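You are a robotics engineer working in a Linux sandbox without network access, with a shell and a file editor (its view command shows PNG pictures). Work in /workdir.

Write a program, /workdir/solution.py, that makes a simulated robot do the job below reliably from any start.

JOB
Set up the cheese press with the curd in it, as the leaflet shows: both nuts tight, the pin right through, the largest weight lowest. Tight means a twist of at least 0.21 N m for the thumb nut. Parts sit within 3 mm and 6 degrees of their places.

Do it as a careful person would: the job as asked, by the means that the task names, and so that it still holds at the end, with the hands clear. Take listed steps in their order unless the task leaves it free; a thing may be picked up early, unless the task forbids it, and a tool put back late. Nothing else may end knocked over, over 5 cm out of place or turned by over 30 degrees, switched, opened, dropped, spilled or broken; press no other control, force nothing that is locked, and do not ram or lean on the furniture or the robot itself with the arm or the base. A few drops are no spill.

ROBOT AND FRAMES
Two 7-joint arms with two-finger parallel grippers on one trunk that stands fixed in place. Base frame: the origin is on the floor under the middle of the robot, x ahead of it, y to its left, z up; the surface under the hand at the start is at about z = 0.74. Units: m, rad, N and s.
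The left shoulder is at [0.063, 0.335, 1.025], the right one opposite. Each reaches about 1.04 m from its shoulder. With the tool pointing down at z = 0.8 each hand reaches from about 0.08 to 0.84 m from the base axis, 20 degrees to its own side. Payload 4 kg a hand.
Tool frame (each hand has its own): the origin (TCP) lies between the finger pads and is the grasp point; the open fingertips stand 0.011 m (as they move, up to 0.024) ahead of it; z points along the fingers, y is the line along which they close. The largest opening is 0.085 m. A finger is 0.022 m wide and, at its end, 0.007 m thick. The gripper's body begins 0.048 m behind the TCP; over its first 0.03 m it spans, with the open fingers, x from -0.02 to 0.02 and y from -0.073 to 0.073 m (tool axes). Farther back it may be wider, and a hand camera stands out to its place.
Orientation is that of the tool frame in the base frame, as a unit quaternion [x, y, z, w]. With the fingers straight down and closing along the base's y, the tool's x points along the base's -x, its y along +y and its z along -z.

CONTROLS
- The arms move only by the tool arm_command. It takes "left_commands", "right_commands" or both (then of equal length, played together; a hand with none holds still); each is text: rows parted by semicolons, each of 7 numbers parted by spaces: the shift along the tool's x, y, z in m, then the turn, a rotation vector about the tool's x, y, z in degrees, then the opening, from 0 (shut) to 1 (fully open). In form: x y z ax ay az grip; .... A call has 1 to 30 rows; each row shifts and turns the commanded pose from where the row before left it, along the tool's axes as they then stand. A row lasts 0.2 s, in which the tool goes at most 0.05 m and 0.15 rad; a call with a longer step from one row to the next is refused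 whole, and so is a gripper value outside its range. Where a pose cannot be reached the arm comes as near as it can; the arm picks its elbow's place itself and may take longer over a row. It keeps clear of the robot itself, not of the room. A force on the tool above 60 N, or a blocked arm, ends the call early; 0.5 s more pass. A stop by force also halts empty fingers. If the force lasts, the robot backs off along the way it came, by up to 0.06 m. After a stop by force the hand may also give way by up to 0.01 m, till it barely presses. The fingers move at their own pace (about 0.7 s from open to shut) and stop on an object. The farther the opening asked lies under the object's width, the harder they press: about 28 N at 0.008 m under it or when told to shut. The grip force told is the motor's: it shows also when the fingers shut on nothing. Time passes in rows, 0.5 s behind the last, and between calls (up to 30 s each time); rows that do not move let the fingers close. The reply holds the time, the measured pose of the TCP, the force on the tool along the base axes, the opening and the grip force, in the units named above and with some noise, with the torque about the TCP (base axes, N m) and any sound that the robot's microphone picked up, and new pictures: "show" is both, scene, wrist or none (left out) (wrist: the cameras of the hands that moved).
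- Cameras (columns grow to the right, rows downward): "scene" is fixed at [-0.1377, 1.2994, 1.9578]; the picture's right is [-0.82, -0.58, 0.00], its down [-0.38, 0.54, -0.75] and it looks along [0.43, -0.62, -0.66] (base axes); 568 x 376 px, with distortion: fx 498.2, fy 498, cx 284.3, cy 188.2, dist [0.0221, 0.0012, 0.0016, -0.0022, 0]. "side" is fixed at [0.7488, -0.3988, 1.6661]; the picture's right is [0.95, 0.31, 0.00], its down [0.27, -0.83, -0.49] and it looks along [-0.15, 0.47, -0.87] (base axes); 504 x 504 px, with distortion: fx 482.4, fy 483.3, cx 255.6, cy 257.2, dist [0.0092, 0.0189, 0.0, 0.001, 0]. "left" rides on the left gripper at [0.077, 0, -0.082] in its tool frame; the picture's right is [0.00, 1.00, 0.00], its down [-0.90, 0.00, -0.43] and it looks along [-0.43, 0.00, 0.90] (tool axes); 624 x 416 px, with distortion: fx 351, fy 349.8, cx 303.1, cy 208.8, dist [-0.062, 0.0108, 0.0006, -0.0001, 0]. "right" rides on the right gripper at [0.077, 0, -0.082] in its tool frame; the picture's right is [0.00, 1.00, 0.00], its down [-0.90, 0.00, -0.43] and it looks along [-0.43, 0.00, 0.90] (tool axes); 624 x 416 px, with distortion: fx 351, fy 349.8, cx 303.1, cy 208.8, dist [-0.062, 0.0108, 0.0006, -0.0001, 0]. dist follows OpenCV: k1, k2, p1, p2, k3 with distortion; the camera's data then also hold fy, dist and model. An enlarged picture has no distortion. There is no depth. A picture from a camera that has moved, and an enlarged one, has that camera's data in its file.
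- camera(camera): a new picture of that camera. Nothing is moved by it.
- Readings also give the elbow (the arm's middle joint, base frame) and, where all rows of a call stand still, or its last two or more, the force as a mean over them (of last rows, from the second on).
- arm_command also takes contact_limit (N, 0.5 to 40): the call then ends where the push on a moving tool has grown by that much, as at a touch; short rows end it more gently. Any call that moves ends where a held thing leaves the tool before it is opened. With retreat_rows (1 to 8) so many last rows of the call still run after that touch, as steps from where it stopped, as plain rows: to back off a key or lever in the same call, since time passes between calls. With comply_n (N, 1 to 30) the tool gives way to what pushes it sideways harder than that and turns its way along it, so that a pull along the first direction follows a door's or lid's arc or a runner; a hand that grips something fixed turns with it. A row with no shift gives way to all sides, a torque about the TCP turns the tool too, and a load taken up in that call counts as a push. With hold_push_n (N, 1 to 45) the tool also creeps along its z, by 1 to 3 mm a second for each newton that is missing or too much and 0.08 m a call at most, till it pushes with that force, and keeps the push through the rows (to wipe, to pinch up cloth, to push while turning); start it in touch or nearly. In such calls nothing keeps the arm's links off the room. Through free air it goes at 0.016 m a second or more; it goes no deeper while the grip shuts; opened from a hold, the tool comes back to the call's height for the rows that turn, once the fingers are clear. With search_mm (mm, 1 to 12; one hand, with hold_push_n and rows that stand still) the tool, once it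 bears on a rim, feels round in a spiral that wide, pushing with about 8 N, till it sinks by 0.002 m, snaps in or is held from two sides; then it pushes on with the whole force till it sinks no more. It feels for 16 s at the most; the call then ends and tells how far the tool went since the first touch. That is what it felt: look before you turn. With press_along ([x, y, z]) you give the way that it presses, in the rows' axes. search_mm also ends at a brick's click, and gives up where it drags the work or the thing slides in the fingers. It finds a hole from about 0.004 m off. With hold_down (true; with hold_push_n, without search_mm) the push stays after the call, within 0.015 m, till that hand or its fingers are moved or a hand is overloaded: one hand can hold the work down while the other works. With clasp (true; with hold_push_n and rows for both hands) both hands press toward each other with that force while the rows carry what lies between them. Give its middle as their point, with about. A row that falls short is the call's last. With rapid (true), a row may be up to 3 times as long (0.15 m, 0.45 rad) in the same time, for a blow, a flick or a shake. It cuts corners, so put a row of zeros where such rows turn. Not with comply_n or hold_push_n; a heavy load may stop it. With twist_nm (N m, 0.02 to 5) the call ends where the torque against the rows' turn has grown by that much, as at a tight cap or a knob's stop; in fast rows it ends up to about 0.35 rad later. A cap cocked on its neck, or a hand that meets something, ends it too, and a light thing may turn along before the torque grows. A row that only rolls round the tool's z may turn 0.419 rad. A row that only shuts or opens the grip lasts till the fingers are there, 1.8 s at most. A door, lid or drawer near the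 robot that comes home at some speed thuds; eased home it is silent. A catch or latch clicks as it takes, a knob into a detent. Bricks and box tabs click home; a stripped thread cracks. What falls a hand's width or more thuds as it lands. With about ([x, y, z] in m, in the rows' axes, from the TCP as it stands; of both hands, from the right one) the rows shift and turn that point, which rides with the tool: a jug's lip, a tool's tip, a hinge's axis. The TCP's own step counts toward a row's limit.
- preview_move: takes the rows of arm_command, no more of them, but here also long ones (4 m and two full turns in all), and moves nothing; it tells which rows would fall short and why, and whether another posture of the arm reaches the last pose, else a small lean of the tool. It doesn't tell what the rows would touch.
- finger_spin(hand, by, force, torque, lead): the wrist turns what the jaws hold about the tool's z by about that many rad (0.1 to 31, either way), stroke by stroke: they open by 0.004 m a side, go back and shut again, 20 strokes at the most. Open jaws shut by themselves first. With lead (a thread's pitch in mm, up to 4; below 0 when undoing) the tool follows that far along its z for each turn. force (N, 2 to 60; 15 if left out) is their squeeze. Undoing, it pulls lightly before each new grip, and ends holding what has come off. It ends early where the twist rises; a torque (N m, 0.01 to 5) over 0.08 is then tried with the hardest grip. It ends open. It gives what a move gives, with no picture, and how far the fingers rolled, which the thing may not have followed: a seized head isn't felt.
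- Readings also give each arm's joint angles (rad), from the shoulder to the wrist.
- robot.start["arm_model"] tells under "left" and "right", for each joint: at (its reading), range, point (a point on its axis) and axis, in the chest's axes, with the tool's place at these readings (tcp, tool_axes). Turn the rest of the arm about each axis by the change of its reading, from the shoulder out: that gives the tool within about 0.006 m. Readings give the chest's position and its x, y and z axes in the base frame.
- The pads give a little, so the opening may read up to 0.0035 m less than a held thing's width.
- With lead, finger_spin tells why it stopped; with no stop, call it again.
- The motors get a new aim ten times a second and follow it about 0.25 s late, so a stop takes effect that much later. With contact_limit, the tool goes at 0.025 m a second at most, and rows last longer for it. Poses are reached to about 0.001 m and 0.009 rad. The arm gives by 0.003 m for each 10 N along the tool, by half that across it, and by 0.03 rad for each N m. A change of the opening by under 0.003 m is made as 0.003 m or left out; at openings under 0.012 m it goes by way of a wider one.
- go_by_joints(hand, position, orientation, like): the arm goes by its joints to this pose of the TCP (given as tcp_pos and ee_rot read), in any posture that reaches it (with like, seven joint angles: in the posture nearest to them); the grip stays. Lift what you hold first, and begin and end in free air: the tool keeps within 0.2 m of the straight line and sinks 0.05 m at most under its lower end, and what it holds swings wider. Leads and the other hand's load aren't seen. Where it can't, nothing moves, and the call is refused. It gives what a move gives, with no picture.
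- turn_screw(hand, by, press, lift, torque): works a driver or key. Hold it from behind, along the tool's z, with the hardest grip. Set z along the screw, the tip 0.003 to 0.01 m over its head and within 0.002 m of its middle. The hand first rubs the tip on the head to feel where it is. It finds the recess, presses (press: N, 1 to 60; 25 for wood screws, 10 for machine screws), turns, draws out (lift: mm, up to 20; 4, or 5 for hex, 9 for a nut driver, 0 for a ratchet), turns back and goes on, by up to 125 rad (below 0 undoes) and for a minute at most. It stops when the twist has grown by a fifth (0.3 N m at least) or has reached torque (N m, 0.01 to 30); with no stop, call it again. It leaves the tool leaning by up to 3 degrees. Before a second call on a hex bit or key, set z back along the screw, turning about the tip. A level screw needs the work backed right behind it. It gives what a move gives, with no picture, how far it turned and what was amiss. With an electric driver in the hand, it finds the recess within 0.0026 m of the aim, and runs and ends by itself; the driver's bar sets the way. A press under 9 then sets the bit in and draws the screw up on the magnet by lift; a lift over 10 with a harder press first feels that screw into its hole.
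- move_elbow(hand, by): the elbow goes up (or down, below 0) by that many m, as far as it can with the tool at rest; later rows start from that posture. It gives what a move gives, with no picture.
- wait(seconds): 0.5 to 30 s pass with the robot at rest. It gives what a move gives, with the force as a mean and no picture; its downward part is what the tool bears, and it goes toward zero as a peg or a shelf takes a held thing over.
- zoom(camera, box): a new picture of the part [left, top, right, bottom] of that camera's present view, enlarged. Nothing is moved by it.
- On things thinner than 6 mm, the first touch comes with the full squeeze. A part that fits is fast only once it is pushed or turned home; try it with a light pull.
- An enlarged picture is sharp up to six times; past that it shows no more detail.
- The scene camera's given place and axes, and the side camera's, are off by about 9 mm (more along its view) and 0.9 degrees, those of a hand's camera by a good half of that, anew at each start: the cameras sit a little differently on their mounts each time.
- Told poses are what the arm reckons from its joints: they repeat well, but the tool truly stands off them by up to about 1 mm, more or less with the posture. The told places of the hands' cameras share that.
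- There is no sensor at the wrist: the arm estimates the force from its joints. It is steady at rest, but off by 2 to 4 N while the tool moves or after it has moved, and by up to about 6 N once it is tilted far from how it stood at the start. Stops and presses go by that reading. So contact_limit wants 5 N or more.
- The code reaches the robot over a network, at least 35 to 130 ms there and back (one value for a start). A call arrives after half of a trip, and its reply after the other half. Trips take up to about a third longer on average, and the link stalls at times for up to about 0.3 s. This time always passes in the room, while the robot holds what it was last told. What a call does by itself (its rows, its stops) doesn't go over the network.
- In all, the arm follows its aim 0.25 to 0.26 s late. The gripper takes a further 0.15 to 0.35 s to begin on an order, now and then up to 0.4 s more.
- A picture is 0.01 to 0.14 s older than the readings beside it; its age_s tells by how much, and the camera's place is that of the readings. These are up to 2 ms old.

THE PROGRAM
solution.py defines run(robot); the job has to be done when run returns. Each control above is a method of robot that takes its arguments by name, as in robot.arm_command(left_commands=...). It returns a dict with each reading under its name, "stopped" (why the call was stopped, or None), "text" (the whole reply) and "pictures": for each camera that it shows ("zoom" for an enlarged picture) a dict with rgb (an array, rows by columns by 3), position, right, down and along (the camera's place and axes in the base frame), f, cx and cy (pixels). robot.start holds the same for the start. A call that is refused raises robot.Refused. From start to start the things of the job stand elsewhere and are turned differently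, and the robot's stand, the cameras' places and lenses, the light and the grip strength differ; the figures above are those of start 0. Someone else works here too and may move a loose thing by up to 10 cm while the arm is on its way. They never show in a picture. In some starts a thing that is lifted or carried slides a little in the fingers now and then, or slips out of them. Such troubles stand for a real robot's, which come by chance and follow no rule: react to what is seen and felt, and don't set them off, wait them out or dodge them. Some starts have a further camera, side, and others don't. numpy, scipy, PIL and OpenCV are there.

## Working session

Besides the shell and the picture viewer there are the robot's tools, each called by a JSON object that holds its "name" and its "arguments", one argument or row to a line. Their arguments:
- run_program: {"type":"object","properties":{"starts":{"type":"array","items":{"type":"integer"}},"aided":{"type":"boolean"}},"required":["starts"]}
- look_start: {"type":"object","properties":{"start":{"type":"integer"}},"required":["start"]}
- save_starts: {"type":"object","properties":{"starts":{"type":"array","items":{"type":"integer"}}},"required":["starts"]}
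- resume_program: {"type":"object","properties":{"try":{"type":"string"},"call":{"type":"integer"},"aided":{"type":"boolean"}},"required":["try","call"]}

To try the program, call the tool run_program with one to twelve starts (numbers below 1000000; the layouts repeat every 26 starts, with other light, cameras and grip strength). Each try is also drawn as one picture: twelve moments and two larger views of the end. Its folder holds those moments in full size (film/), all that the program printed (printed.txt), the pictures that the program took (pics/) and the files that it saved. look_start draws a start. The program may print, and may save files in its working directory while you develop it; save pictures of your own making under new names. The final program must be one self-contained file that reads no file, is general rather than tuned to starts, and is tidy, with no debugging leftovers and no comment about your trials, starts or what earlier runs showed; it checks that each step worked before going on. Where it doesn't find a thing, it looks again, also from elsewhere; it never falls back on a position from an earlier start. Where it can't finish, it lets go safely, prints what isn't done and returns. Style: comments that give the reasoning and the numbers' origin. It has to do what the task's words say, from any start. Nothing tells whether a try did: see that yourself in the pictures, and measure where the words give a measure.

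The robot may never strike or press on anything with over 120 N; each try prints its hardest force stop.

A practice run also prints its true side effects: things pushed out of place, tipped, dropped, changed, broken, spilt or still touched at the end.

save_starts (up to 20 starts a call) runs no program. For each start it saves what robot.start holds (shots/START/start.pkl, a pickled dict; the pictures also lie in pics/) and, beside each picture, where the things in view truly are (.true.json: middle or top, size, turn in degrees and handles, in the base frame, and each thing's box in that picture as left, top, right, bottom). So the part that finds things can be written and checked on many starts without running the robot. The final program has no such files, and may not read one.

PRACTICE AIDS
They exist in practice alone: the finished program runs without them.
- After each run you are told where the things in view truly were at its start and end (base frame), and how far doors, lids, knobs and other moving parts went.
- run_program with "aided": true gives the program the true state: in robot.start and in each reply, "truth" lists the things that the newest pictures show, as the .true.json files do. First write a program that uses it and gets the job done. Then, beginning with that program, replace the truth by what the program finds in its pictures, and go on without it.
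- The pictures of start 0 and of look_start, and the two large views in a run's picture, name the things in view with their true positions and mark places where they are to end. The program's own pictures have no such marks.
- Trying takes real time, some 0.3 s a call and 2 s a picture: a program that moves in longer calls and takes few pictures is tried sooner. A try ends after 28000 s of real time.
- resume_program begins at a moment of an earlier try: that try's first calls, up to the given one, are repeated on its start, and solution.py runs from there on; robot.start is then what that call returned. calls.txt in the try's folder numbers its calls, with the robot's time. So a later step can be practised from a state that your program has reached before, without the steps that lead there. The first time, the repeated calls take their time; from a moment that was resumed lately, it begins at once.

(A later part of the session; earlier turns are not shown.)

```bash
        if not (calibrated or hand.calibrate()):  # now against another background
            raise Trouble(f"the {hand.side} camera does not show its fingers")
''')
sub('src/40_hand.py','''        if fit.support < 0.6:
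            raise Trouble(f"the {self.side} camera does not show its fingers")
        self.mount = inverse(fit.pose) @ self.told_mount''','''        self.mount = inverse(fit.pose) @ self.told_mount
        return fit.support > 0.6''')
f='src/65_nuts.py'
sub(f,'''    hold, seat = PARTS[name].holds[0], bench.poses[name]
    others''','''    hold, seat = PARTS[name].holds[0], bench.seat(name)
    others''')
sub(f,'''    hold, seat = PARTS[name].holds[0], bench.poses[name]
    trace''','''    hold, seat = PARTS[name].holds[0], bench.seat(name)
    trace''')
sub(f,'lean, 1, [(hold.down, hold.dip)])','lean, 1)')
sub(f,'''    for _ in range(int((THREAD - 0.3 * MM) / PITCH''','''    for _ in range(int((bench.poses[name][2, 3] - seat[2, 3] - 0.3 * MM) / PITCH''')
sub(f,'    # The head has eight flats','    bench.poses[name] = seat\n    # The head has eight flats')
sub(f,'tight = twist > FIRM_TWIST or slips >= 3 and twist > TIGHT','tight = slips >= 3 and twist > TIGHT')
sub(f,'TIGHT, FIRM_TWIST = 0.24, 0.4  # N m: the 0.21 asked for with a margin, and where a strong grip stops','TIGHT = 0.25  # N m; the 0.21 asked for with a margin')
sub(f,'until the twist is firm or the pads are forced over its corners."""','until the pads are forced over its corners.\n\n    That takes about 0.013 N m for each newton of the grip, which has 20 N at least.\n    """')
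sub(f,'about 9 N','about 10 N'); sub(f,'2.4 * MM, 6 * MM','2.4 * MM, 8 * MM')
E
python /tmp/e2.py
cat > dev/x_job.py <<'E'
def snapshot(bench, robot, name):
    import pickle, copy
    keys = ('mount', 'told_mount', 'opening', 'lens', 'picture_size', 'shoulder', 'roll_sign', 'home', 'heading_sign', 'hold', 'origin')
    S = _T.setdefault('snaps', {}); key = name
    while key in S: key += '+'
    S[key] = dict(call=robot.offset + len(robot.log), bench={k: copy.deepcopy(v) for k, v in vars(bench).items() if k not in ('hands', 'robot', 'offsets')},
        hands=[{**{k: getattr(h, k) for k in keys if k != 'hold'}, 'side': h.side, 'load': None} for h in bench.hands])
    pickle.dump(S, open('snaps.pkl', 'wb'))

def restore(robot):
    import pickle
    name, s = pickle.load(open('/workdir/dev/resume.pkl', 'rb'))
    bench = Bench.__new__(Bench); vars(bench).update(s['bench']); bench.hands = []; bench.robot = robot
    bench.offsets = itertools.cycle([0 * X, 0.06 * (X + Y)]); vars(bench).setdefault('places', {})
    for d in s['hands']:
        h = Hand.__new__(Hand); h.origin = None; vars(h).update(d); h.robot = robot; h.hold = None; h.note(robot.start); bench.hands.append(h)
    robot.offset = s['call']
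    return bench, name

def run(robot):
    robot = _T['robot'] = Log(robot)
    try:
        if robot.start.get('pictures') and robot.start['time'] < 0.05:
            bench = Bench(robot); begin(bench); name = None
        else:
            bench, name = restore(robot)
        if experiment(bench, name): return
        assemble(bench)
        for hand in bench.hands: bench.park(hand)
        print('DONE')
    except Trouble as e:
        print('GAVE UP', e)
    finally:
        robot.save()
E
echo 'def experiment(bench, name): pass' > dev/x_exp.py
python - <<'E'
exec(open('/workdir/dev/sub.py').read())
sub('dev/trace.py',"    if kind == 'text':","    if kind == 'step': snapshot(a[0], R, name)\n    elif kind == 'text':")
sub('dev/t_sv2.py',"B.poses={}; B.press=[];","B.poses={}; B.press=['base'];")
E
dev/b; (python dev/t_sv2.py 032_start{0,4,5,10,13} > /tmp/a.txt 2>&1 &  python dev/t_sv2.py 032_start{14,17,22,24,25} > /tmp/b.txt 2>&1; wait); cat /tmp/a.txt /tmp/b.txt
```

```text
1867 solution.py
032_start0 63s missing [] off {} {'saucer': [0.44, 0.44, 0.44]}
032_start4 65s missing ['pin'] off {} {'middle weight': [0.59, 0.65], 'pin': [0.13, 0.1, 0.1]}
032_start5 45s missing [] off {} {}
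032_start10 56s missing [] off {} {'saucer': [0.43, 0.43, 0.43]}
032_start13 54s missing [] off {} {'saucer': [0.39, 0.39, 0.39]}
032_start14 57s missing [] off {} {}
032_start17 54s missing ['pin'] off {} {'rail': [0.33, 0.75], 'pin': [0.33, 0.33, 0.33]}
032_start22 49s missing [] off {} {}
032_start24 55s missing [] off {} {}
032_start25 60s missing [] off {'pin': np.float64(42.2)} {'pin': [0.45, 0.45, 0.45]}
```

```bash
cd /workdir; wc -l src/*.py dev/*.py; cat src/00_head.py src/10_geometry.py
```

```text
    16 src/00_head.py
   219 src/10_geometry.py
   191 src/20_parts.py
   284 src/30_vision.py
   255 src/40_hand.py
   108 src/50_plan.py
   265 src/60_bench.py
    85 src/65_nuts.py
   334 src/70_job.py
    38 dev/ba.py
    49 dev/geo.py
    65 dev/jf.py
    29 dev/jf2.py
    40 dev/jf3.py
    61 dev/jf4.py
    16 dev/kin.py
    12 dev/ld.py
    15 dev/lg.py
    22 dev/lib0.py
    21 dev/log.py
    52 dev/models0.py
    17 dev/mont.py
    20 dev/mz.py
     6 dev/rs.py
     7 dev/sl.py
     3 dev/src.py
     4 dev/sub.py
    20 dev/t1.py
    17 dev/t2.py
    25 dev/t_curd.py
    25 dev/t_pin.py
    26 dev/t_plan.py
    21 dev/t_plan2.py
    19 dev/t_plan3.py
    18 dev/t_plan4.py
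     8 dev/t_stud.py
     8 dev/t_sv.py
    11 dev/t_sv2.py
    19 dev/t_votes.py
    14 dev/t_w.py
    11 dev/tg.py
    16 dev/tr.py
    32 dev/trace.py
     1 dev/x_exp.py
    34 dev/x_job.py
    18 dev/x_pins.py
    25 dev/x_survey.py
  2602 total
"""Set up the cheese press as its leaflet shows."""

import collections
import contextlib
import functools
import itertools
import math

import cv2
import numpy as np
from scipy import ndimage
from scipy.spatial import Delaunay, cKDTree
from scipy.spatial.transform import Rotation

PIXEL_CENTRE = 0.5

# ---------------------------------------------------------------- frames

MM = 0.001
DEG = math.pi / 180
X, Y, Z = np.eye(3)


def unit(v):
    v = np.asarray(v, float)
    return v / np.linalg.norm(v, axis=-1, keepdims=True)


def frame(origin=(0, 0, 0), turn=None):
    """4 x 4 pose from an origin and a rotation matrix."""
    pose = np.eye(4)
    pose[:3, 3] = origin
    if turn is not None:
        pose[:3, :3] = turn
    return pose


def spin(vector):
    """Rotation matrix of a rotation vector."""
    return cv2.Rodrigues(np.asarray(vector, float))[0]


def turn_of(matrix):
    """Rotation vector of a rotation matrix."""
    return Rotation.from_matrix(matrix[:3, :3]).as_rotvec()


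def level(origin, yaw=0.0):
    """Pose of an upright thing."""
    return frame(origin, spin(Z * yaw))


def yaw_of(pose):
    return math.atan2(pose[1, 0], pose[0, 0])


def tilt_of(pose):
    return math.acos(min(1.0, max(-1.0, pose[2, 2])))


def wrap(angle, period=2 * math.pi):
    return (angle + period / 2) % period - period / 2


def inverse(pose):
    return frame(-pose[:3, :3].T @ pose[:3, 3], pose[:3, :3].T)


def apply(pose, points):
    return np.asarray(points) @ pose[:3, :3].T + pose[:3, 3]


def shifted(pose, by):
    return frame(pose[:3, 3] + by, pose[:3, :3])


def turned(pose, vector, pivot):
    turn = spin(vector)
    return frame(pivot + turn @ (pose[:3, 3] - pivot), turn @ pose[:3, :3])


def gap(a, b):
    """Distance between the origins of two poses."""
    return float(np.linalg.norm(a[:3, 3] - b[:3, 3]))


# ---------------------------------------------------------------- shapes

class Shape:
    """A part as boxes and rods, for hiding and clearance, and as the edges that show in a picture.

    It is built in millimetres and answers in metres.
    """

    def __init__(self, step=1.5, squash=1.0):
        self.step, self.scale = step, np.array([1, squash, 1])  # a soft part looks narrower between the pads
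        self.boxes, self.rods, self.sides = [], [], []
        self.points, self.tangents = np.zeros((0, 3)), np.zeros((0, 3))

    def _add(self, points, tangents):
        self.points = np.vstack([self.points, points * MM])
        self.tangents = np.vstack([self.tangents, np.broadcast_to(tangents, points.shape)])
        return self

    def _shares(self, length, least):
        count = max(least, round(length / self.step + 0.013))
        return (np.arange(count)[:, None] + 0.5) / count

    def line(self, *corners):
        corners = np.array(corners, float)
        for a, b in zip(corners, corners[1:]):
            self._add(a + self._shares(np.linalg.norm(b - a), 2) * (b - a), unit(b - a))
        return self

    def ring(self, centre, radius, axis=2):
        u, v = np.eye(3)[(axis + 1) % 3], np.eye(3)[(axis + 2) % 3]
        angle = 2 * math.pi * self._shares(2 * math.pi * radius, 24)
        cos, sin = np.cos(angle), np.sin(angle)
        return self._add(np.array(centre, float) + radius * (cos * u + sin * v), cos * v - sin * u)

    def box(self, xs, ys, zs, edges=True):
        spans = np.sort(np.array([xs, ys, zs], float))
        self.boxes.append((spans.mean(1) * MM, np.diff(spans)[:, 0] / 2 * MM))
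        if edges:
            for axis in range(3):
                for u, v in itertools.product(spans[(axis + 1) % 3], spans[(axis + 2) % 3]):
                    self.line(*(np.roll([end, u, v], axis) for end in spans[axis]))
        return self

    def rod(self, span, radius, at=(0, 0), axis=2, bore=0.0, bevel=(0, 0), edges=True):
        """A cylinder or tube along an axis. A bevel of None leaves that end's rim out of the edges."""
        def on_axis(along):
            return np.roll([along, at[0], at[1]], axis).astype(float)

        self.rods.append((on_axis(np.mean(span)) * MM, axis, (span[1] - span[0]) / 2 * MM, radius * MM, bore * MM))
        if edges:
            low, high = span[0] + (bevel[0] or 0), span[1] - (bevel[1] or 0)
            for end, shoulder, cut in zip(span, (low, high), bevel):
                if cut is not None:
                    self.ring(on_axis(shoulder), radius, axis)
                if cut:
                    self.ring(on_axis(end), radius - cut, axis)
            spine = on_axis(low) + self._shares(high - low, 2) * (on_axis(high) - on_axis(low))
            self.sides.append((spine * MM, np.eye(3)[axis], radius * MM))
        return self

    def wires(self):
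        """Points along the edges of all solids, for telling how near they come to another shape."""
        wire = Shape(4)
        for centre, half in self.boxes:
            spans = np.c_[centre - half, centre + half] / MM
            wire.box(*spans)._add(np.array(list(itertools.product(*spans))), X)
        for centre, axis, half, radius, _ in self.rods:
            for along in np.linspace(-half, half, 2 + int(half / (5 * MM))):
                wire.ring((centre + along * np.eye(3)[axis]) / MM, radius / MM, axis)
        return wire.points

    def middle(self):
        return (self.wires.max(0) + self.wires.min(0)) / 2

    def half(self):
        return self.wires.max(0) - self.middle

    def edges(self, eye):
        """Points and tangents of all edges, with the rods' outlines as seen from eye (own frame)."""
        points, tangents = [self.points], [self.tangents]
        for spine, axis, radius in self.sides:
            out = eye / self.scale - spine[0]
            out -= axis * (out @ axis)
            far = max(np.linalg.norm(out), radius * 1.001)
            cos = radius / far
            for sign in (-1, 1):
                offset = radius * (cos * out + sign * math.sqrt(1 - cos * cos) * np.cross(axis, out)) / far
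                points.append(spine + offset)
                tangents.append(np.broadcast_to(axis, spine.shape))
        return np.vstack(points) * self.scale, np.vstack(tangents) * self.scale

    def hides(self, eye, points, shrink):
        """Which of the points lie behind the solids, shrunk so that their own surface stays visible."""
        eye, rays = eye / self.scale, (points - eye) / self.scale
        rays = np.where(np.abs(rays) < 1e-9, 1e-9, rays)
        hidden = np.zeros(len(points), bool)
        for centre, half in self.boxes:
            half = np.maximum(half - shrink, 1e-5)
            a, b = (centre - half - eye) / rays, (centre + half - eye) / rays
            hidden |= np.maximum(np.minimum(a, b).max(1), 0) < np.minimum(np.maximum(a, b).min(1), 1)
        for centre, axis, half, radius, bore in self.rods:
            start, across = eye - centre, [k for k in range(3) if k != axis]
            half = max(half - shrink, 1e-5)
            a, b = (-half - start[axis]) / rays[:, axis], (half - start[axis]) / rays[:, axis]
            speed = (rays[:, across] ** 2).sum(1)
            middle = -(rays[:, across] @ start[across]) / speed
            miss = start[across] @ start[across] - middle ** 2 * speed
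            chord = np.sqrt(np.maximum((radius - shrink) ** 2 - miss, 0) / speed)
            enter = np.maximum(np.maximum(np.minimum(a, b), middle - chord), 0)
            leave = np.minimum(np.minimum(np.maximum(a, b), middle + chord), 1)
            hit = enter < leave
            if bore:
                chord = np.sqrt(np.maximum((bore + shrink) ** 2 - miss, 0) / speed)
                hit &= (enter < middle - chord) | (leave > middle + chord)
            hidden |= hit
        return hidden

    def distance(self, points):
        """Signed distance of points (own frame) from the solids."""
        def outside(excess):
            return np.linalg.norm(np.maximum(excess, 0), axis=1) + np.minimum(excess.max(1), 0)

        best = np.full(len(points), np.inf)
        for centre, half in self.boxes:
            best = np.minimum(best, outside(np.abs(points - centre) - half))
        for centre, axis, half, radius, bore in self.rods:
            local = points - centre
            out = np.linalg.norm(np.delete(local, axis, 1), axis=1)
            radial = np.maximum(out - radius, bore - out) if bore else out - radius
            best = np.minimum(best, outside(np.c_[radial, np.abs(local[:, axis]) - half]))
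        return best


def clearance(shape, pose, others, enough):
    """How near a shape comes to other things, pairs of shape and pose; no more than enough is told."""
    least = enough
    for other, place in others:
        relative = inverse(place) @ pose
        apart = np.abs(apply(relative, shape.middle) - other.middle) - np.abs(relative[:3, :3]) @ shape.half - other.half
        if apart.max() < enough:
            for a, b, into in ((shape, other, relative), (other, shape, inverse(relative))):
                points = apply(into, a.wires)
                points = points[(np.abs(points - b.middle) < b.half + enough).all(1)]
                if len(points):
                    least = min(least, b.distance(points).min())
    return least
```

```bash
cd /workdir; cat src/20_parts.py
```

```text
# ---------------------------------------------------------------- parts

# All sizes are in millimetres, measured on close pictures of the parts. Each part's frame has z up
# from its underside as it stands in the finished press.

TABLE = 0.74


def base_shape():
    """Origin under the recess; the long end, over which the weights hang, is +x."""
    shape = Shape(2).box((-140, 180), (-60, 60), (0, 20)).ring((0, 0, 20), 49.5).ring((0, 0, 18.5), 48)
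    for x in (-64, 64):
        shape.rod((20, 115), 9, at=(x, 0)).rod((115, 145), 4, at=(x, 0), bevel=(None, 0.5))
    return shape


def rail_shape():
    """Origin under the plunger's hole; the fork is at -x."""
    end, back, front, slot, floor = -137, -129.2, -105.3, 6.75, 40.2
    shape = Shape().box((end, 82), (-16, 16), (0, 14), edges=False)
    shape.box((end, front), (-16, 16), (0, floor), edges=False).box((end, back), (-16, 16), (0, 65), edges=False)
    for side in (-1, 1):
        y, inner = side * 16, side * slot
        shape.box((end, front), (inner, y), (0, 65), edges=False)
        shape.line((end, y, 0), (82, y, 0), (82, y, 14), (front, y, 14), (front, y, 65), (end, y, 65), (end, y, 0))
        shape.line((front, y, 65), (front, inner, 65), (back, inner, 65), (back, 0, 65))
        shape.line((front, inner, 65), (front, inner, floor), (front, 0, floor))
        shape.ring((side * 64, 0, 14), 5.77).ring((-117.3, y, 53), 4.76, axis=1)
    for x, z in ((end, 0), (end, 65), (82, 0), (82, 14), (front, 14)):
        shape.line((x, -16, z), (x, 16, z))
    return shape.ring((0, 0, 14), 7.8)


def arm_shape():
    """Origin under the eye; it tapers toward the pan with its peg at +x."""
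    shape = Shape().box((-11.5, 12.4), (-6, 6), (0, 24), edges=False).box((12.4, 267.5), (-6, 6), (0, 12), edges=False)
    for share in (0.125, 0.375, 0.625, 0.875):
        shape.box((12.4, 12.4 + 223 * share), (-6, 6), (0, 24 - 12 * share), edges=False)
    for y in (-6, 6):
        shape.line((250, y, 0), (-11.5, y, 0), (-11.5, y, 24), (12.4, y, 24), (236, y, 12), (250, y, 12))
        shape.ring((0, y, 12), 4.77, axis=1)
    for x, z in ((-11.5, 0), (-11.5, 24), (12.4, 24)):
        shape.line((x, -6, z), (x, 6, z))
    return shape.rod((0, 12), 18, at=(267.5, 0)).rod((12, 58), 4, at=(267.5, 0), bevel=(None, 1.5))


def polygon(sides, radius, phase=0.0):
    angles = (np.arange(sides + 1) + phase) * 2 * math.pi / sides
    return list(zip(radius * np.cos(angles), radius * np.sin(angles)))


def pin_shape():
    """Origin where the shaft leaves the eight-sided head; the shaft points along z."""
    shape = Shape(0.8).rod((0, 38), 3, bevel=(None, None)).rod((-18, 0), 7.5, edges=False).ring((0, 0, 42), 1.5)
    corners = polygon(8, 7.5 / math.cos(math.pi / 8), 0.5)
    for z in (-18, 0):
        shape.line(*[(x, y, z) for x, y in corners])
    for x, y in corners[:-1]:
        shape.line((x, y, -18), (x, y, 0))
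    return shape


def nut_shape():
    """A many-sided head on a collar. Its corners stand little over its flats, so it is drawn round."""
    shape = Shape(0.8).rod((4.8, 14), 13.7, bore=4.4, bevel=(0, 0.8)).rod((0, 4.8), 8, bore=4.4, bevel=(0, None))
    return shape.ring((0, 0, 14), 4.9).ring((0, 0, 0), 4.9)


def curd_shape(width=56):
    return Shape(1, width / 56).rod((0, 42), 28, bevel=(3, 3))


def weight_shape(radius):
    return Shape(1).rod((0, 12), radius, bore=4.75, bevel=(1.2, 1.2)).ring((0, 0, 12), 6.25).ring((0, 0, 10.5), 4.75)


def card_shape():
    """The leaflet, an A3 sheet on a board; origin at its lower edge, x up the sheet."""
    shape = Shape(4).box((0, 297), (-210, 210), (-10, 0), edges=False)
    return shape.line((297, -210, 0), (0, -210, 0), (0, 210, 0), (297, 210, 0))


def holder_shape():
    """A wooden stand with a socket and a cradle for the pin. It is not needed, but is in the way."""
    shape = Shape().box((-50, -10), (-12, 28), (0, 26)).ring((-30, 8, 26), 7).box((-10, 50), (-12, 28), (0, 8))
    shape.box((10, 40), (6, 28), (8, 17)).box((19, 31), (-28, -12), (0, 12.5))
    return shape.box((17, 21), (6, 28), (17, 22)).box((29, 33), (6, 28), (17, 22))


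SHAPES = {
    "leaflet": card_shape(),
    "holder": holder_shape(),
    "saucer": Shape(2).rod((0, 5), 45, edges=False).rod((5, 14), 55, bore=40, bevel=(None, 0)),
    "base": base_shape(),
    "dish": (Shape(1).rod((0, 18), 47, bore=44.4).ring((0, 0, 18), 44.4)
             .rod((4, 9), 29.3, bevel=(0, 2.2)).rod((0, 4), 44.4, edges=False)),
    "mould": Shape(1).rod((0, 58), 33.5, bore=30).ring((0, 0, 58), 31).ring((0, 0, 57), 30),
    "curd": curd_shape(),
    "follower": Shape(1).rod((0, 12), 29).rod((12, 28), 13, bevel=(0, 1)),
    "rail": rail_shape(),
    "first nut": nut_shape(),
    "second nut": nut_shape(),
    "plunger": Shape(1).rod((0, 48), 6, bevel=(0, None)).rod((48, 62), 12, bevel=(0, 1)),
    "arm": arm_shape(),
    "pin": pin_shape(),
    "large weight": weight_shape(27),
    "middle weight": weight_shape(22.5),
    "small weight": weight_shape(18.5),
}
ROUND = set(SHAPES) - {"leaflet", "holder", "base", "rail", "arm"}  # their turn about their own z does not matter


class Hold:
    """A way to pinch a part. Lengths are given in millimetres and kept in metres, directions in the part's frame.

    width  its size between the pads, which close along line
    spots  where it may be pinched, the best first
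    dip    how far beyond a spot the fingertips may reach in the direction down
    lean   how far the tool may lean from down about the closing line, in degrees
    play   the room between it and each open pad
    aside  how far a leaning pad may be moved sideways for its lower corner to cover the spot
    sides  where the hand's camera may be: 1 is the part's -x side and -1 the other
    """

    def __init__(self, width, spots, dip, lean=45, play=8, aside=6, sides=(1,), line=Y, down=-Z):
        self.width, self.spots, self.dip, self.aside = width * MM, np.array(spots) * MM, dip * MM, aside * MM
        self.leans = [angle * DEG for angle in np.arange(-180, 180, 7.5) if abs(angle) <= lean]
        self.opening = min(width + 2 * play, 85) * MM
        self.sides, self.line, self.down = sides, line, down


class Part:
    """Where a part belongs and how it gets there. Lengths are given in millimetres and kept in metres.

    on, seat  the thing that locates it, and its origin's place in that thing's frame
    depth     how far it slides along way, a direction of its own, from the first possible touch to its seat
    marks     the points of that thing which have to be seen for aiming
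    holds     the first is for putting it in, the others only for moving it or turning it over
    early     how far short of its seat the fingers let go
    """

    def __init__(self, on, seat, depth, marks, *holds, early=0, turn=None, way=-Z):
        self.on, self.seat, self.depth = on, frame(np.array(seat) * MM, turn), depth * MM
        self.marks, self.holds, self.early, self.way = np.array(marks) * MM, holds, early * MM, way


def circle(radius, z, x=0):
    return [(x + u, v, z) for u, v in polygon(8, radius)[:-1]]


def nut(x):
    return Part("base", (x, 0, 129), 16, circle(4, 145, x), Hold(27.4, [(0, 0, 9.4)], 7, play=6),
                Hold(27.4, [(0, 0, 9.4)], 7, lean=180, play=6), early=6)


def weight(radius, below):
    return Part("arm", (267.5, 0, 12 + below), 46 - below, circle(4, 58, 267.5), Hold(2 * radius, [(0, 0, 6)], 3.7))


# In the leaflet's order.
PARTS = {
    # The dish is wider than the jaws open, so it is taken by its wall.
    "dish": Part("base", (0, 0, 15), 5, circle(49.5, 20), Hold(4, [(0, 45, 14)], 6, lean=20, play=5, sides=(1, -1))),
    "mould": Part("dish", (0, 0, 4), 5, circle(29.3, 9), Hold(67, [(0, 0, 43), (0, 0, 51)], 8, play=5),
                  Hold(67, [(0, 0, 35)], 15, lean=55, play=5)),
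    "curd": Part("mould", (0, 0, 5), 53, circle(31, 58), Hold(56, [(0, 0, 34)], 6, lean=25),
                 Hold(56, [(0, 0, 24)], 18, lean=55), early=27),
    "follower": Part("mould", (0, 0, 47), 11, circle(31, 58), Hold(26, [(0, 0, 20)], 6),
                     Hold(58, [(0, 0, 6)], 9, lean=180, play=6)),
    # The fork puts the rail's centre of mass near x = -56, and it would block a camera on its side.
    "rail": Part("base", (0, 0, 115), 30, circle(4, 145, -64) + circle(4, 145, 64),
                 Hold(32, [(-48, 0, 7), (-32, 0, 7), (-64, 0, 7)], 4.7, sides=(-1,)),
                 Hold(31.7, [(-121, 0, 40)], 20, lean=55, play=6, sides=(1, -1), line=X)),
    "first nut": nut(-64),
    "second nut": nut(64),
    "plunger": Part("rail", (0, 0, -21), 35, circle(7.8, 14), Hold(24, [(0, 0, 55)], 11, lean=55),
                    Hold(12, [(0, 0, 20), (0, 0, 32)], 18, lean=180, play=6)),
    "arm": Part("rail", (-117.3, 0, 41), 24, [(x, y, 65) for x in (-129, -106) for y in (-7, 7)],
                Hold(12, [(66, 0, 10), (80, 0, 10)], 7.5),
                Hold(8, [(267.5, 0, 40)], 20, lean=70, play=6, sides=(1, -1), line=X)),
    # The pin goes in from the side with the label, with the pads behind the face of its head. Where its
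    # head cannot be got at, it is first moved by its shaft or by its two ends.
    "pin": Part("rail", (-117.3, -16, 53), 42, [(x, y, 65) for x in (-137, -106) for y in (-16, 16)],
                Hold(15, [(0, 0, -13.5), (0, 0, -18), (0, 0, -21.5)], 5.3, play=6, aside=0, sides=(1, -1), down=X),
                Hold(6, [(0, 0, 15), (0, 0, 22), (0, 0, 29)], 5.3, play=4, aside=0, sides=(1, -1), down=X),
                Hold(60, [(0, 0, 12)], 5.3, play=5, aside=5, sides=(1, -1), line=Z, down=X),
                turn=np.c_[-Z, -X, Y], way=Z),
    "large weight": weight(27, 0),
    "middle weight": weight(22.5, 12),
    "small weight": weight(18.5, 24),
}
```

```bash
cd /workdir; cat src/30_vision.py
```

```text
# ---------------------------------------------------------------- pictures

def in_sight(eye, points, things, margin):
    """Which points are not hidden from an eye by things that are thickened by a margin."""
    seen = np.ones(len(points), bool)
    rays = unit(points - eye)
    for shape, pose in things:
        toward = apply(pose, shape.middle) - eye
        near = seen & (np.linalg.norm(np.cross(rays, toward), axis=1) < np.linalg.norm(shape.half) + 3 * MM)
        if near.any():
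            back = inverse(pose)
            seen[near] = ~shape.hides(apply(back, eye), apply(back, points[near]), -margin)
    return seen


class View:
    """One picture, freed of distortion, with the pose of its camera and the edges found in it."""

    BINS = 8  # directions into which edges are sorted for a search

    def __init__(self, picture, pose):
        self.pose, self.back, self.eye = pose, inverse(pose), pose[:3, 3]
        self.f = float(picture["f"])
        self.centre = np.array([picture["cx"], picture["cy"]], float) - PIXEL_CENTRE
        rgb = np.ascontiguousarray(picture["rgb"])
        if picture.get("dist") is not None:
            def matrix(fy):
                return np.array([[self.f, 0, self.centre[0]], [0, fy, self.centre[1]], [0, 0, 1]])

            rgb = cv2.undistort(rgb, matrix(picture.get("fy", self.f)), np.array(picture["dist"], float),
                                None, matrix(self.f))
        self.rgb = rgb
        self.size = np.array(rgb.shape[1::-1])
        self.screens = []  # (shape, pose) of things that hide a part of the picture

    def project(self, points):
        local = apply(self.back, points)
        return self.centre + self.f * local[..., :2] / np.maximum(local[..., 2:], 1e-3)

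    def onto(self, pixels, height):
        """Where the rays of these pixels meet a level plane."""
        rays = np.c_[(pixels - self.centre) / self.f, np.ones(len(pixels))] @ self.pose[:3, :3].T
        return self.eye + rays * (height - self.eye[2]) / np.minimum(rays[:, 2:], -1e-3)

    def inside(self, pixels, border=3):
        return ((pixels >= border) & (pixels <= self.size - 1 - border)).all(-1)

    def shows(self, points, others=(), margin=0.3 * MM):
        """Which points are in the picture and not behind the hand or one of the other things."""
        return self.inside(self.project(points)) & in_sight(self.eye, points, [*self.screens, *others], margin)

    def edgels(self):
        """Places (to a fraction of a pixel), normal angles and strengths of the colour edges."""
        smooth = cv2.GaussianBlur(self.rgb.astype(np.float32), (0, 0), 0.9)
        gx, gy = (cv2.Scharr(smooth, -1, *order, scale=1 / 32) for order in ((1, 0), (0, 1)))
        xx, yy, xy = (gx * gx).sum(2), (gy * gy).sum(2), (gx * gy).sum(2)
        strength = np.sqrt((xx + yy + np.hypot(xx - yy, 2 * xy)) / 2)
        angle = np.arctan2(2 * xy, xx - yy) / 2
        nx, ny = np.cos(angle), np.sin(angle)
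        u, v = np.meshgrid(*(np.arange(n, dtype=np.float32) for n in self.size))
        ahead, behind = (cv2.remap(strength, u + k * nx, v + k * ny, cv2.INTER_LINEAR) for k in (1, -1))
        # The median strength is that of grain and noise; a real edge stands well above it.
        ridge = (strength > max(2.5, 3.5 * np.median(strength))) & (strength >= ahead) & (strength > behind)
        a, b, s = ahead[ridge], behind[ridge], strength[ridge]
        offset = (a - b) / (2 * (2 * s - a - b))
        return np.c_[u[ridge] + offset * nx[ridge], v[ridge] + offset * ny[ridge]], angle[ridge], s

    @staticmethod
    def key(pixels, angles):
        """Search key in which 10 degrees between two edges count like 1.4 pixels."""
        return np.c_[pixels, 4 * np.cos(2 * angles), 4 * np.sin(2 * angles)]

    def tree(self):
        return cKDTree(self.key(*self.edgels[:2]))

    def distances(self):
        """For each direction, every pixel's distance from the nearest edge that runs that way."""
        places, angles, _ = self.edgels
        cells = np.clip(np.rint(places).astype(int), 0, self.size - 1)
        maps = []
        for k in range(self.BINS):
            empty = np.ones(self.rgb.shape[:2], np.uint8)
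            chosen = cells[np.abs(wrap(angles - k * math.pi / self.BINS, math.pi)) < math.pi / self.BINS]
            empty[chosen[:, 1], chosen[:, 0]] = 0
            maps.append(np.pad(cv2.distanceTransform(empty, cv2.DIST_L2, 5)[1:-1, 1:-1], 1, constant_values=99))
        return np.array(maps)


def outline(view, shape, pose, others=()):
    """The shape's visible edge points, their pixels and the angles of their normals in the picture."""
    eye = apply(inverse(pose), view.eye)
    points, tangents = shape.edges(eye)
    keep = ~shape.hides(eye, points, 0.35 * MM)
    points, tangents = apply(pose, points[keep]), tangents[keep] @ pose[:3, :3].T
    keep = view.shows(points, others)
    points, tangents = points[keep], tangents[keep]
    pixels = view.project(points)
    along = view.project(points + 1e-4 * tangents) - pixels
    return points, pixels, np.arctan2(along[:, 0], -along[:, 1])


class Freedom:
    """The ways in which a pose may differ from a guess: shifts along and turns about given axes."""

    def __init__(self, shifts, turns=(), pivot=(0, 0, 0)):
        """shifts and turns are vectors as long as the largest difference expected; pivot is in the part."""
        self.shifts = np.array([*shifts, *(0 * X for _ in turns)], float)
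        self.turns = np.array([*(0 * X for _ in shifts), *turns], float)
        self.pivot = np.array(pivot, float)

    def moved(self, pose, amounts):
        return shifted(turned(pose, amounts @ self.turns, apply(pose, self.pivot)), amounts @ self.shifts)

    def flow(self, view, pose, points):
        """How each point's pixel moves with each freedom: points x 2 x freedoms."""
        arms = points - apply(pose, self.pivot)
        steps = self.shifts + np.cross(self.turns, arms[:, None])
        return (view.project(points[:, None] + 1e-3 * steps) - view.project(points)[:, None]).transpose(0, 2, 1) * 1e3


def search(sights, pose, freedom, others=(), keep=3):
    """Try a grid over the whole freedom and return the few poses that lie best on the pictures' edges."""
    outlines = [(view, *outline(view, shape, pose, others)) for view, shape in sights]
    share = min(1.0, 260 / max(1, sum(len(points) for _, points, _, _ in outlines)))  # a sample of the points will do
    data = []
    for view, points, pixels, angles in outlines:
        pick = np.linspace(0, len(points) - 1, int(len(points) * share)).astype(int)
        if len(pick):
            bins = np.rint(angles[pick] * View.BINS / math.pi).astype(int) % View.BINS
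            data.append((view, pixels[pick], bins, freedom.flow(view, pose, points[pick])))
    if not data:
        return []
    reach = np.sqrt(np.mean(np.concatenate([(flow ** 2).sum(1) for *_, flow in data]), 0))

    def scores(amounts, tolerance):
        total = np.zeros(len(amounts))
        for view, pixels, bins, flow in data:
            u, v = (np.clip(np.rint(pixels[:, k] + amounts @ flow[:, k].T), 0, view.size[k] - 1).astype(np.int32)
                    for k in (0, 1))
            total += np.maximum(1 - view.distances[bins, v, u] / tolerance, 0).sum(1)
        return total

    def grid(axes):
        return np.stack(np.meshgrid(*axes, indexing="ij"), -1).reshape(-1, len(axes))

    step = 1.5
    while np.prod(2 * np.ceil(reach / step) + 1) > 12000:
        step *= 1.15
    amounts = grid([np.linspace(-1, 1, 2 * int(math.ceil(r / step)) + 1) for r in reach])
    score = scores(amounts, 1.5 + step)
    found = []
    for _ in range(4 * keep):
        best, size = amounts[np.argmax(score)], step
        score[(np.abs((amounts - best) * reach) < 1.6 * step).all(1)] = -1
        while size > 0.8:
            size /= 1.6
            near = best + grid([[0, -1, 1]] * len(reach)) * size / np.maximum(reach, size)
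            best = near[np.argmax(scores(near, 1.5 + size))]
        found.append(best)
    found = np.array(found)
    return [freedom.moved(pose, best) for best in found[np.argsort(-scores(found, 2.0))[:keep]]]


def matches(view, pixels, angles):
    """Offsets along the normals to the nearest edges that run the same way, and the distances to them."""
    far, index = view.tree.query(view.key(pixels, angles))
    normals = np.c_[np.cos(angles), np.sin(angles)]
    return ((view.edgels[0][index] - pixels) * normals).sum(1), far, normals


Fit = collections.namedtuple("Fit", "pose support seen")


def refine(sights, pose, freedom, others=(), tolerances=(4, 3, 2, 1.5, 1.2, 1.2)):
    """Pull the outline onto the nearest edges. The support is the share of it that then lies on one."""
    total = np.zeros(len(freedom.shifts))
    support, seen = 0.0, 0
    for tolerance in tolerances:
        # A weak pull toward the guess keeps in place what the pictures leave open.
        normal, right = np.eye(len(total)) * 0.5, -0.5 * total
        support, seen = 0.0, 0
        for view, shape in sights:
            points, pixels, angles = outline(view, shape, pose, others)
            if not len(points) or not len(view.edgels[0]):
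                continue
            offsets, far, normals = matches(view, pixels, angles)
            # The shapes are true to about a third of a millimetre, which in a close picture is several pixels.
            slack = max(1.0, 0.33 * MM * view.f / np.linalg.norm(points[0] - view.eye))
            reach = max(tolerance, 1.2 * slack)
            weights = (far < reach + 2) / (1 + (2 * offsets / reach) ** 2) ** 2
            slopes = np.einsum("nk,nkf->nf", normals, freedom.flow(view, pose, points))
            normal += slopes.T @ (slopes * weights[:, None])
            right += slopes.T @ (offsets * weights)
            support += np.sum((far < slack + 2) * np.clip(1.5 - np.abs(offsets) / slack, 0, 1))
            seen += len(points)
        amounts = np.linalg.solve(normal, right)
        total += amounts
        pose = freedom.moved(pose, amounts)
    return Fit(pose, support / max(seen, 1), seen)


def locate(sights, pose, freedom, others=(), keep=3):
    """The pose within the freedom that the pictures support best; sights are pairs of view and shape."""
    fits = [refine(sights, start, freedom, others) for start in search(sights, pose, freedom, others, keep)]
    return max(fits, key=lambda fit: fit.support * math.sqrt(fit.seen), default=Fit(pose, 0.0, 0))


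def unexplained(view, known):
    """The strong edges of a picture that are not those of the hand or of known things. Grain is weaker."""
    pixels, angles, strengths = view.edgels
    printed = [(shape, pose) for shape, pose in known if shape is SHAPES["leaflet"]]
    keep = (strengths > 9) & view.shows(view.onto(pixels, TABLE), printed, 2.5 * MM)
    for shape, pose in known:
        points, *edges = outline(view, shape, pose)
        if len(points):
            reach = 2 + 2 * MM * view.f / np.linalg.norm(points[0] - view.eye)
            keep &= cKDTree(view.key(*edges)).query(view.key(pixels, angles), distance_upper_bound=reach)[0] > reach
    return pixels[keep], angles[keep]


def rate(views, shape, pose, others):
    """How well pictures support a pose. Those from far apart disagree by a millimetre or two, so each may shift it."""
    fits = [refine([(view, shape)], pose, Freedom([X * MM, Y * MM]), others, (2, 1.5, 1.2)) for view in views]
    seen = sum(fit.seen for fit in fits)
    return Fit(pose, sum(fit.support * fit.seen for fit in fits) / (seen + 60), seen)


def best_of(fits):
    return max(fits, key=lambda fit: fit.support, default=Fit(None, 0.0, 0))


def red_spot(views):
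    """Where on the table the pin's head is. Nothing else has more red in it than green and blue together."""
    places = []
    for view in views:
        red, green, blue = cv2.split(cv2.GaussianBlur(view.rgb.astype(np.float32), (0, 0), 1.2))
        _, _, stats, centres = cv2.connectedComponentsWithStats((red > 1.05 * (green + blue + 20)).astype(np.uint8))
        places += [(size, view.onto(centre[None], TABLE + 12 * MM)[0]) for size, centre in zip(stats[1:, 4], centres[1:])]
    # The leaflet shows it too, but smaller and in a different place from each eye.
    return max((place for size, place in places if size > 15), default=None,
               key=lambda place: sum(size for size, other in places if np.linalg.norm(other - place) < 0.02))


def votes(edges, shape, rest, area, any_turn, count):
    """Poses within an area of the table for which most edges vote; edges holds view, pixels and angles.

    rest is the thing's pose as it lies anywhere. Every piece of edge in a picture is taken in turn
    for every level edge of the shape, which gives the thing's turn and place.
    """
    cell, turns = 3 * MM, 1 if any_turn else 120
    rest = shifted(rest, -apply(rest, shape.middle) * [1, 1, 0])
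    eye = apply(inverse(rest), Z * (TABLE + 0.44))
    points, tangents = shape.edges(eye)
    keep = ~shape.hides(eye, points, 0.35 * MM) & (np.abs(tangents @ rest[2, :3]) < 0.5)
    points, tangents = apply(rest, points[keep]), tangents[keep] @ rest[:3, :3].T
    if any_turn:  # one point stands for each ring
        rings = np.rint(np.c_[np.hypot(points[:, 0], points[:, 1]), points[:, 2]] / (0.5 * MM))
        pick = np.unique(rings, axis=0, return_index=True)[1]
    else:
        pick = np.linspace(0, len(points) - 1, 80).astype(int)
    low = np.array(area[0])
    size = (turns, *np.ceil((area[1] - low) / cell).astype(int))
    ballots = []
    for view, pixels, angles in edges:
        ahead = pixels + np.c_[-np.sin(angles), np.cos(angles)]
        for point, tangent in zip(points[pick], tangents[pick]):
            places = view.onto(pixels, point[2])
            along = view.onto(ahead, point[2]) - places
            yaws = np.arctan2(along[:, 1], along[:, 0]) - math.atan2(tangent[1], tangent[0])
            for yaw in (yaws, yaws + math.pi):
                arm = np.exp(1j * yaw) * complex(*point[:2])
                cells = np.c_[np.rint(yaw * turns / (2 * math.pi)) % turns,
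                              (places[:, :2] - np.c_[arm.real, arm.imag] - low) // cell].astype(int)
                ballots.append(np.ravel_multi_index(cells[((cells >= 0) & (cells < size)).all(1)].T, size))
    tally = np.bincount(np.concatenate(ballots), minlength=np.prod(size)).reshape(size).astype(np.float32)
    tally = ndimage.gaussian_filter(tally, (0.6, 0.7, 0.7), mode=("wrap", "constant", "constant"), truncate=2)
    best, best_turn = tally.max(0), tally.argmax(0)
    peaks = np.argwhere((best == ndimage.maximum_filter(best, 7)) & (best > 0))
    peaks = peaks[np.argsort(-best[tuple(peaks.T)])[:count]]
    return [level([*(low + (peak + 0.5) * cell), 0], best_turn[tuple(peak)] * 2 * math.pi / turns) @ rest
            for peak in peaks]
```

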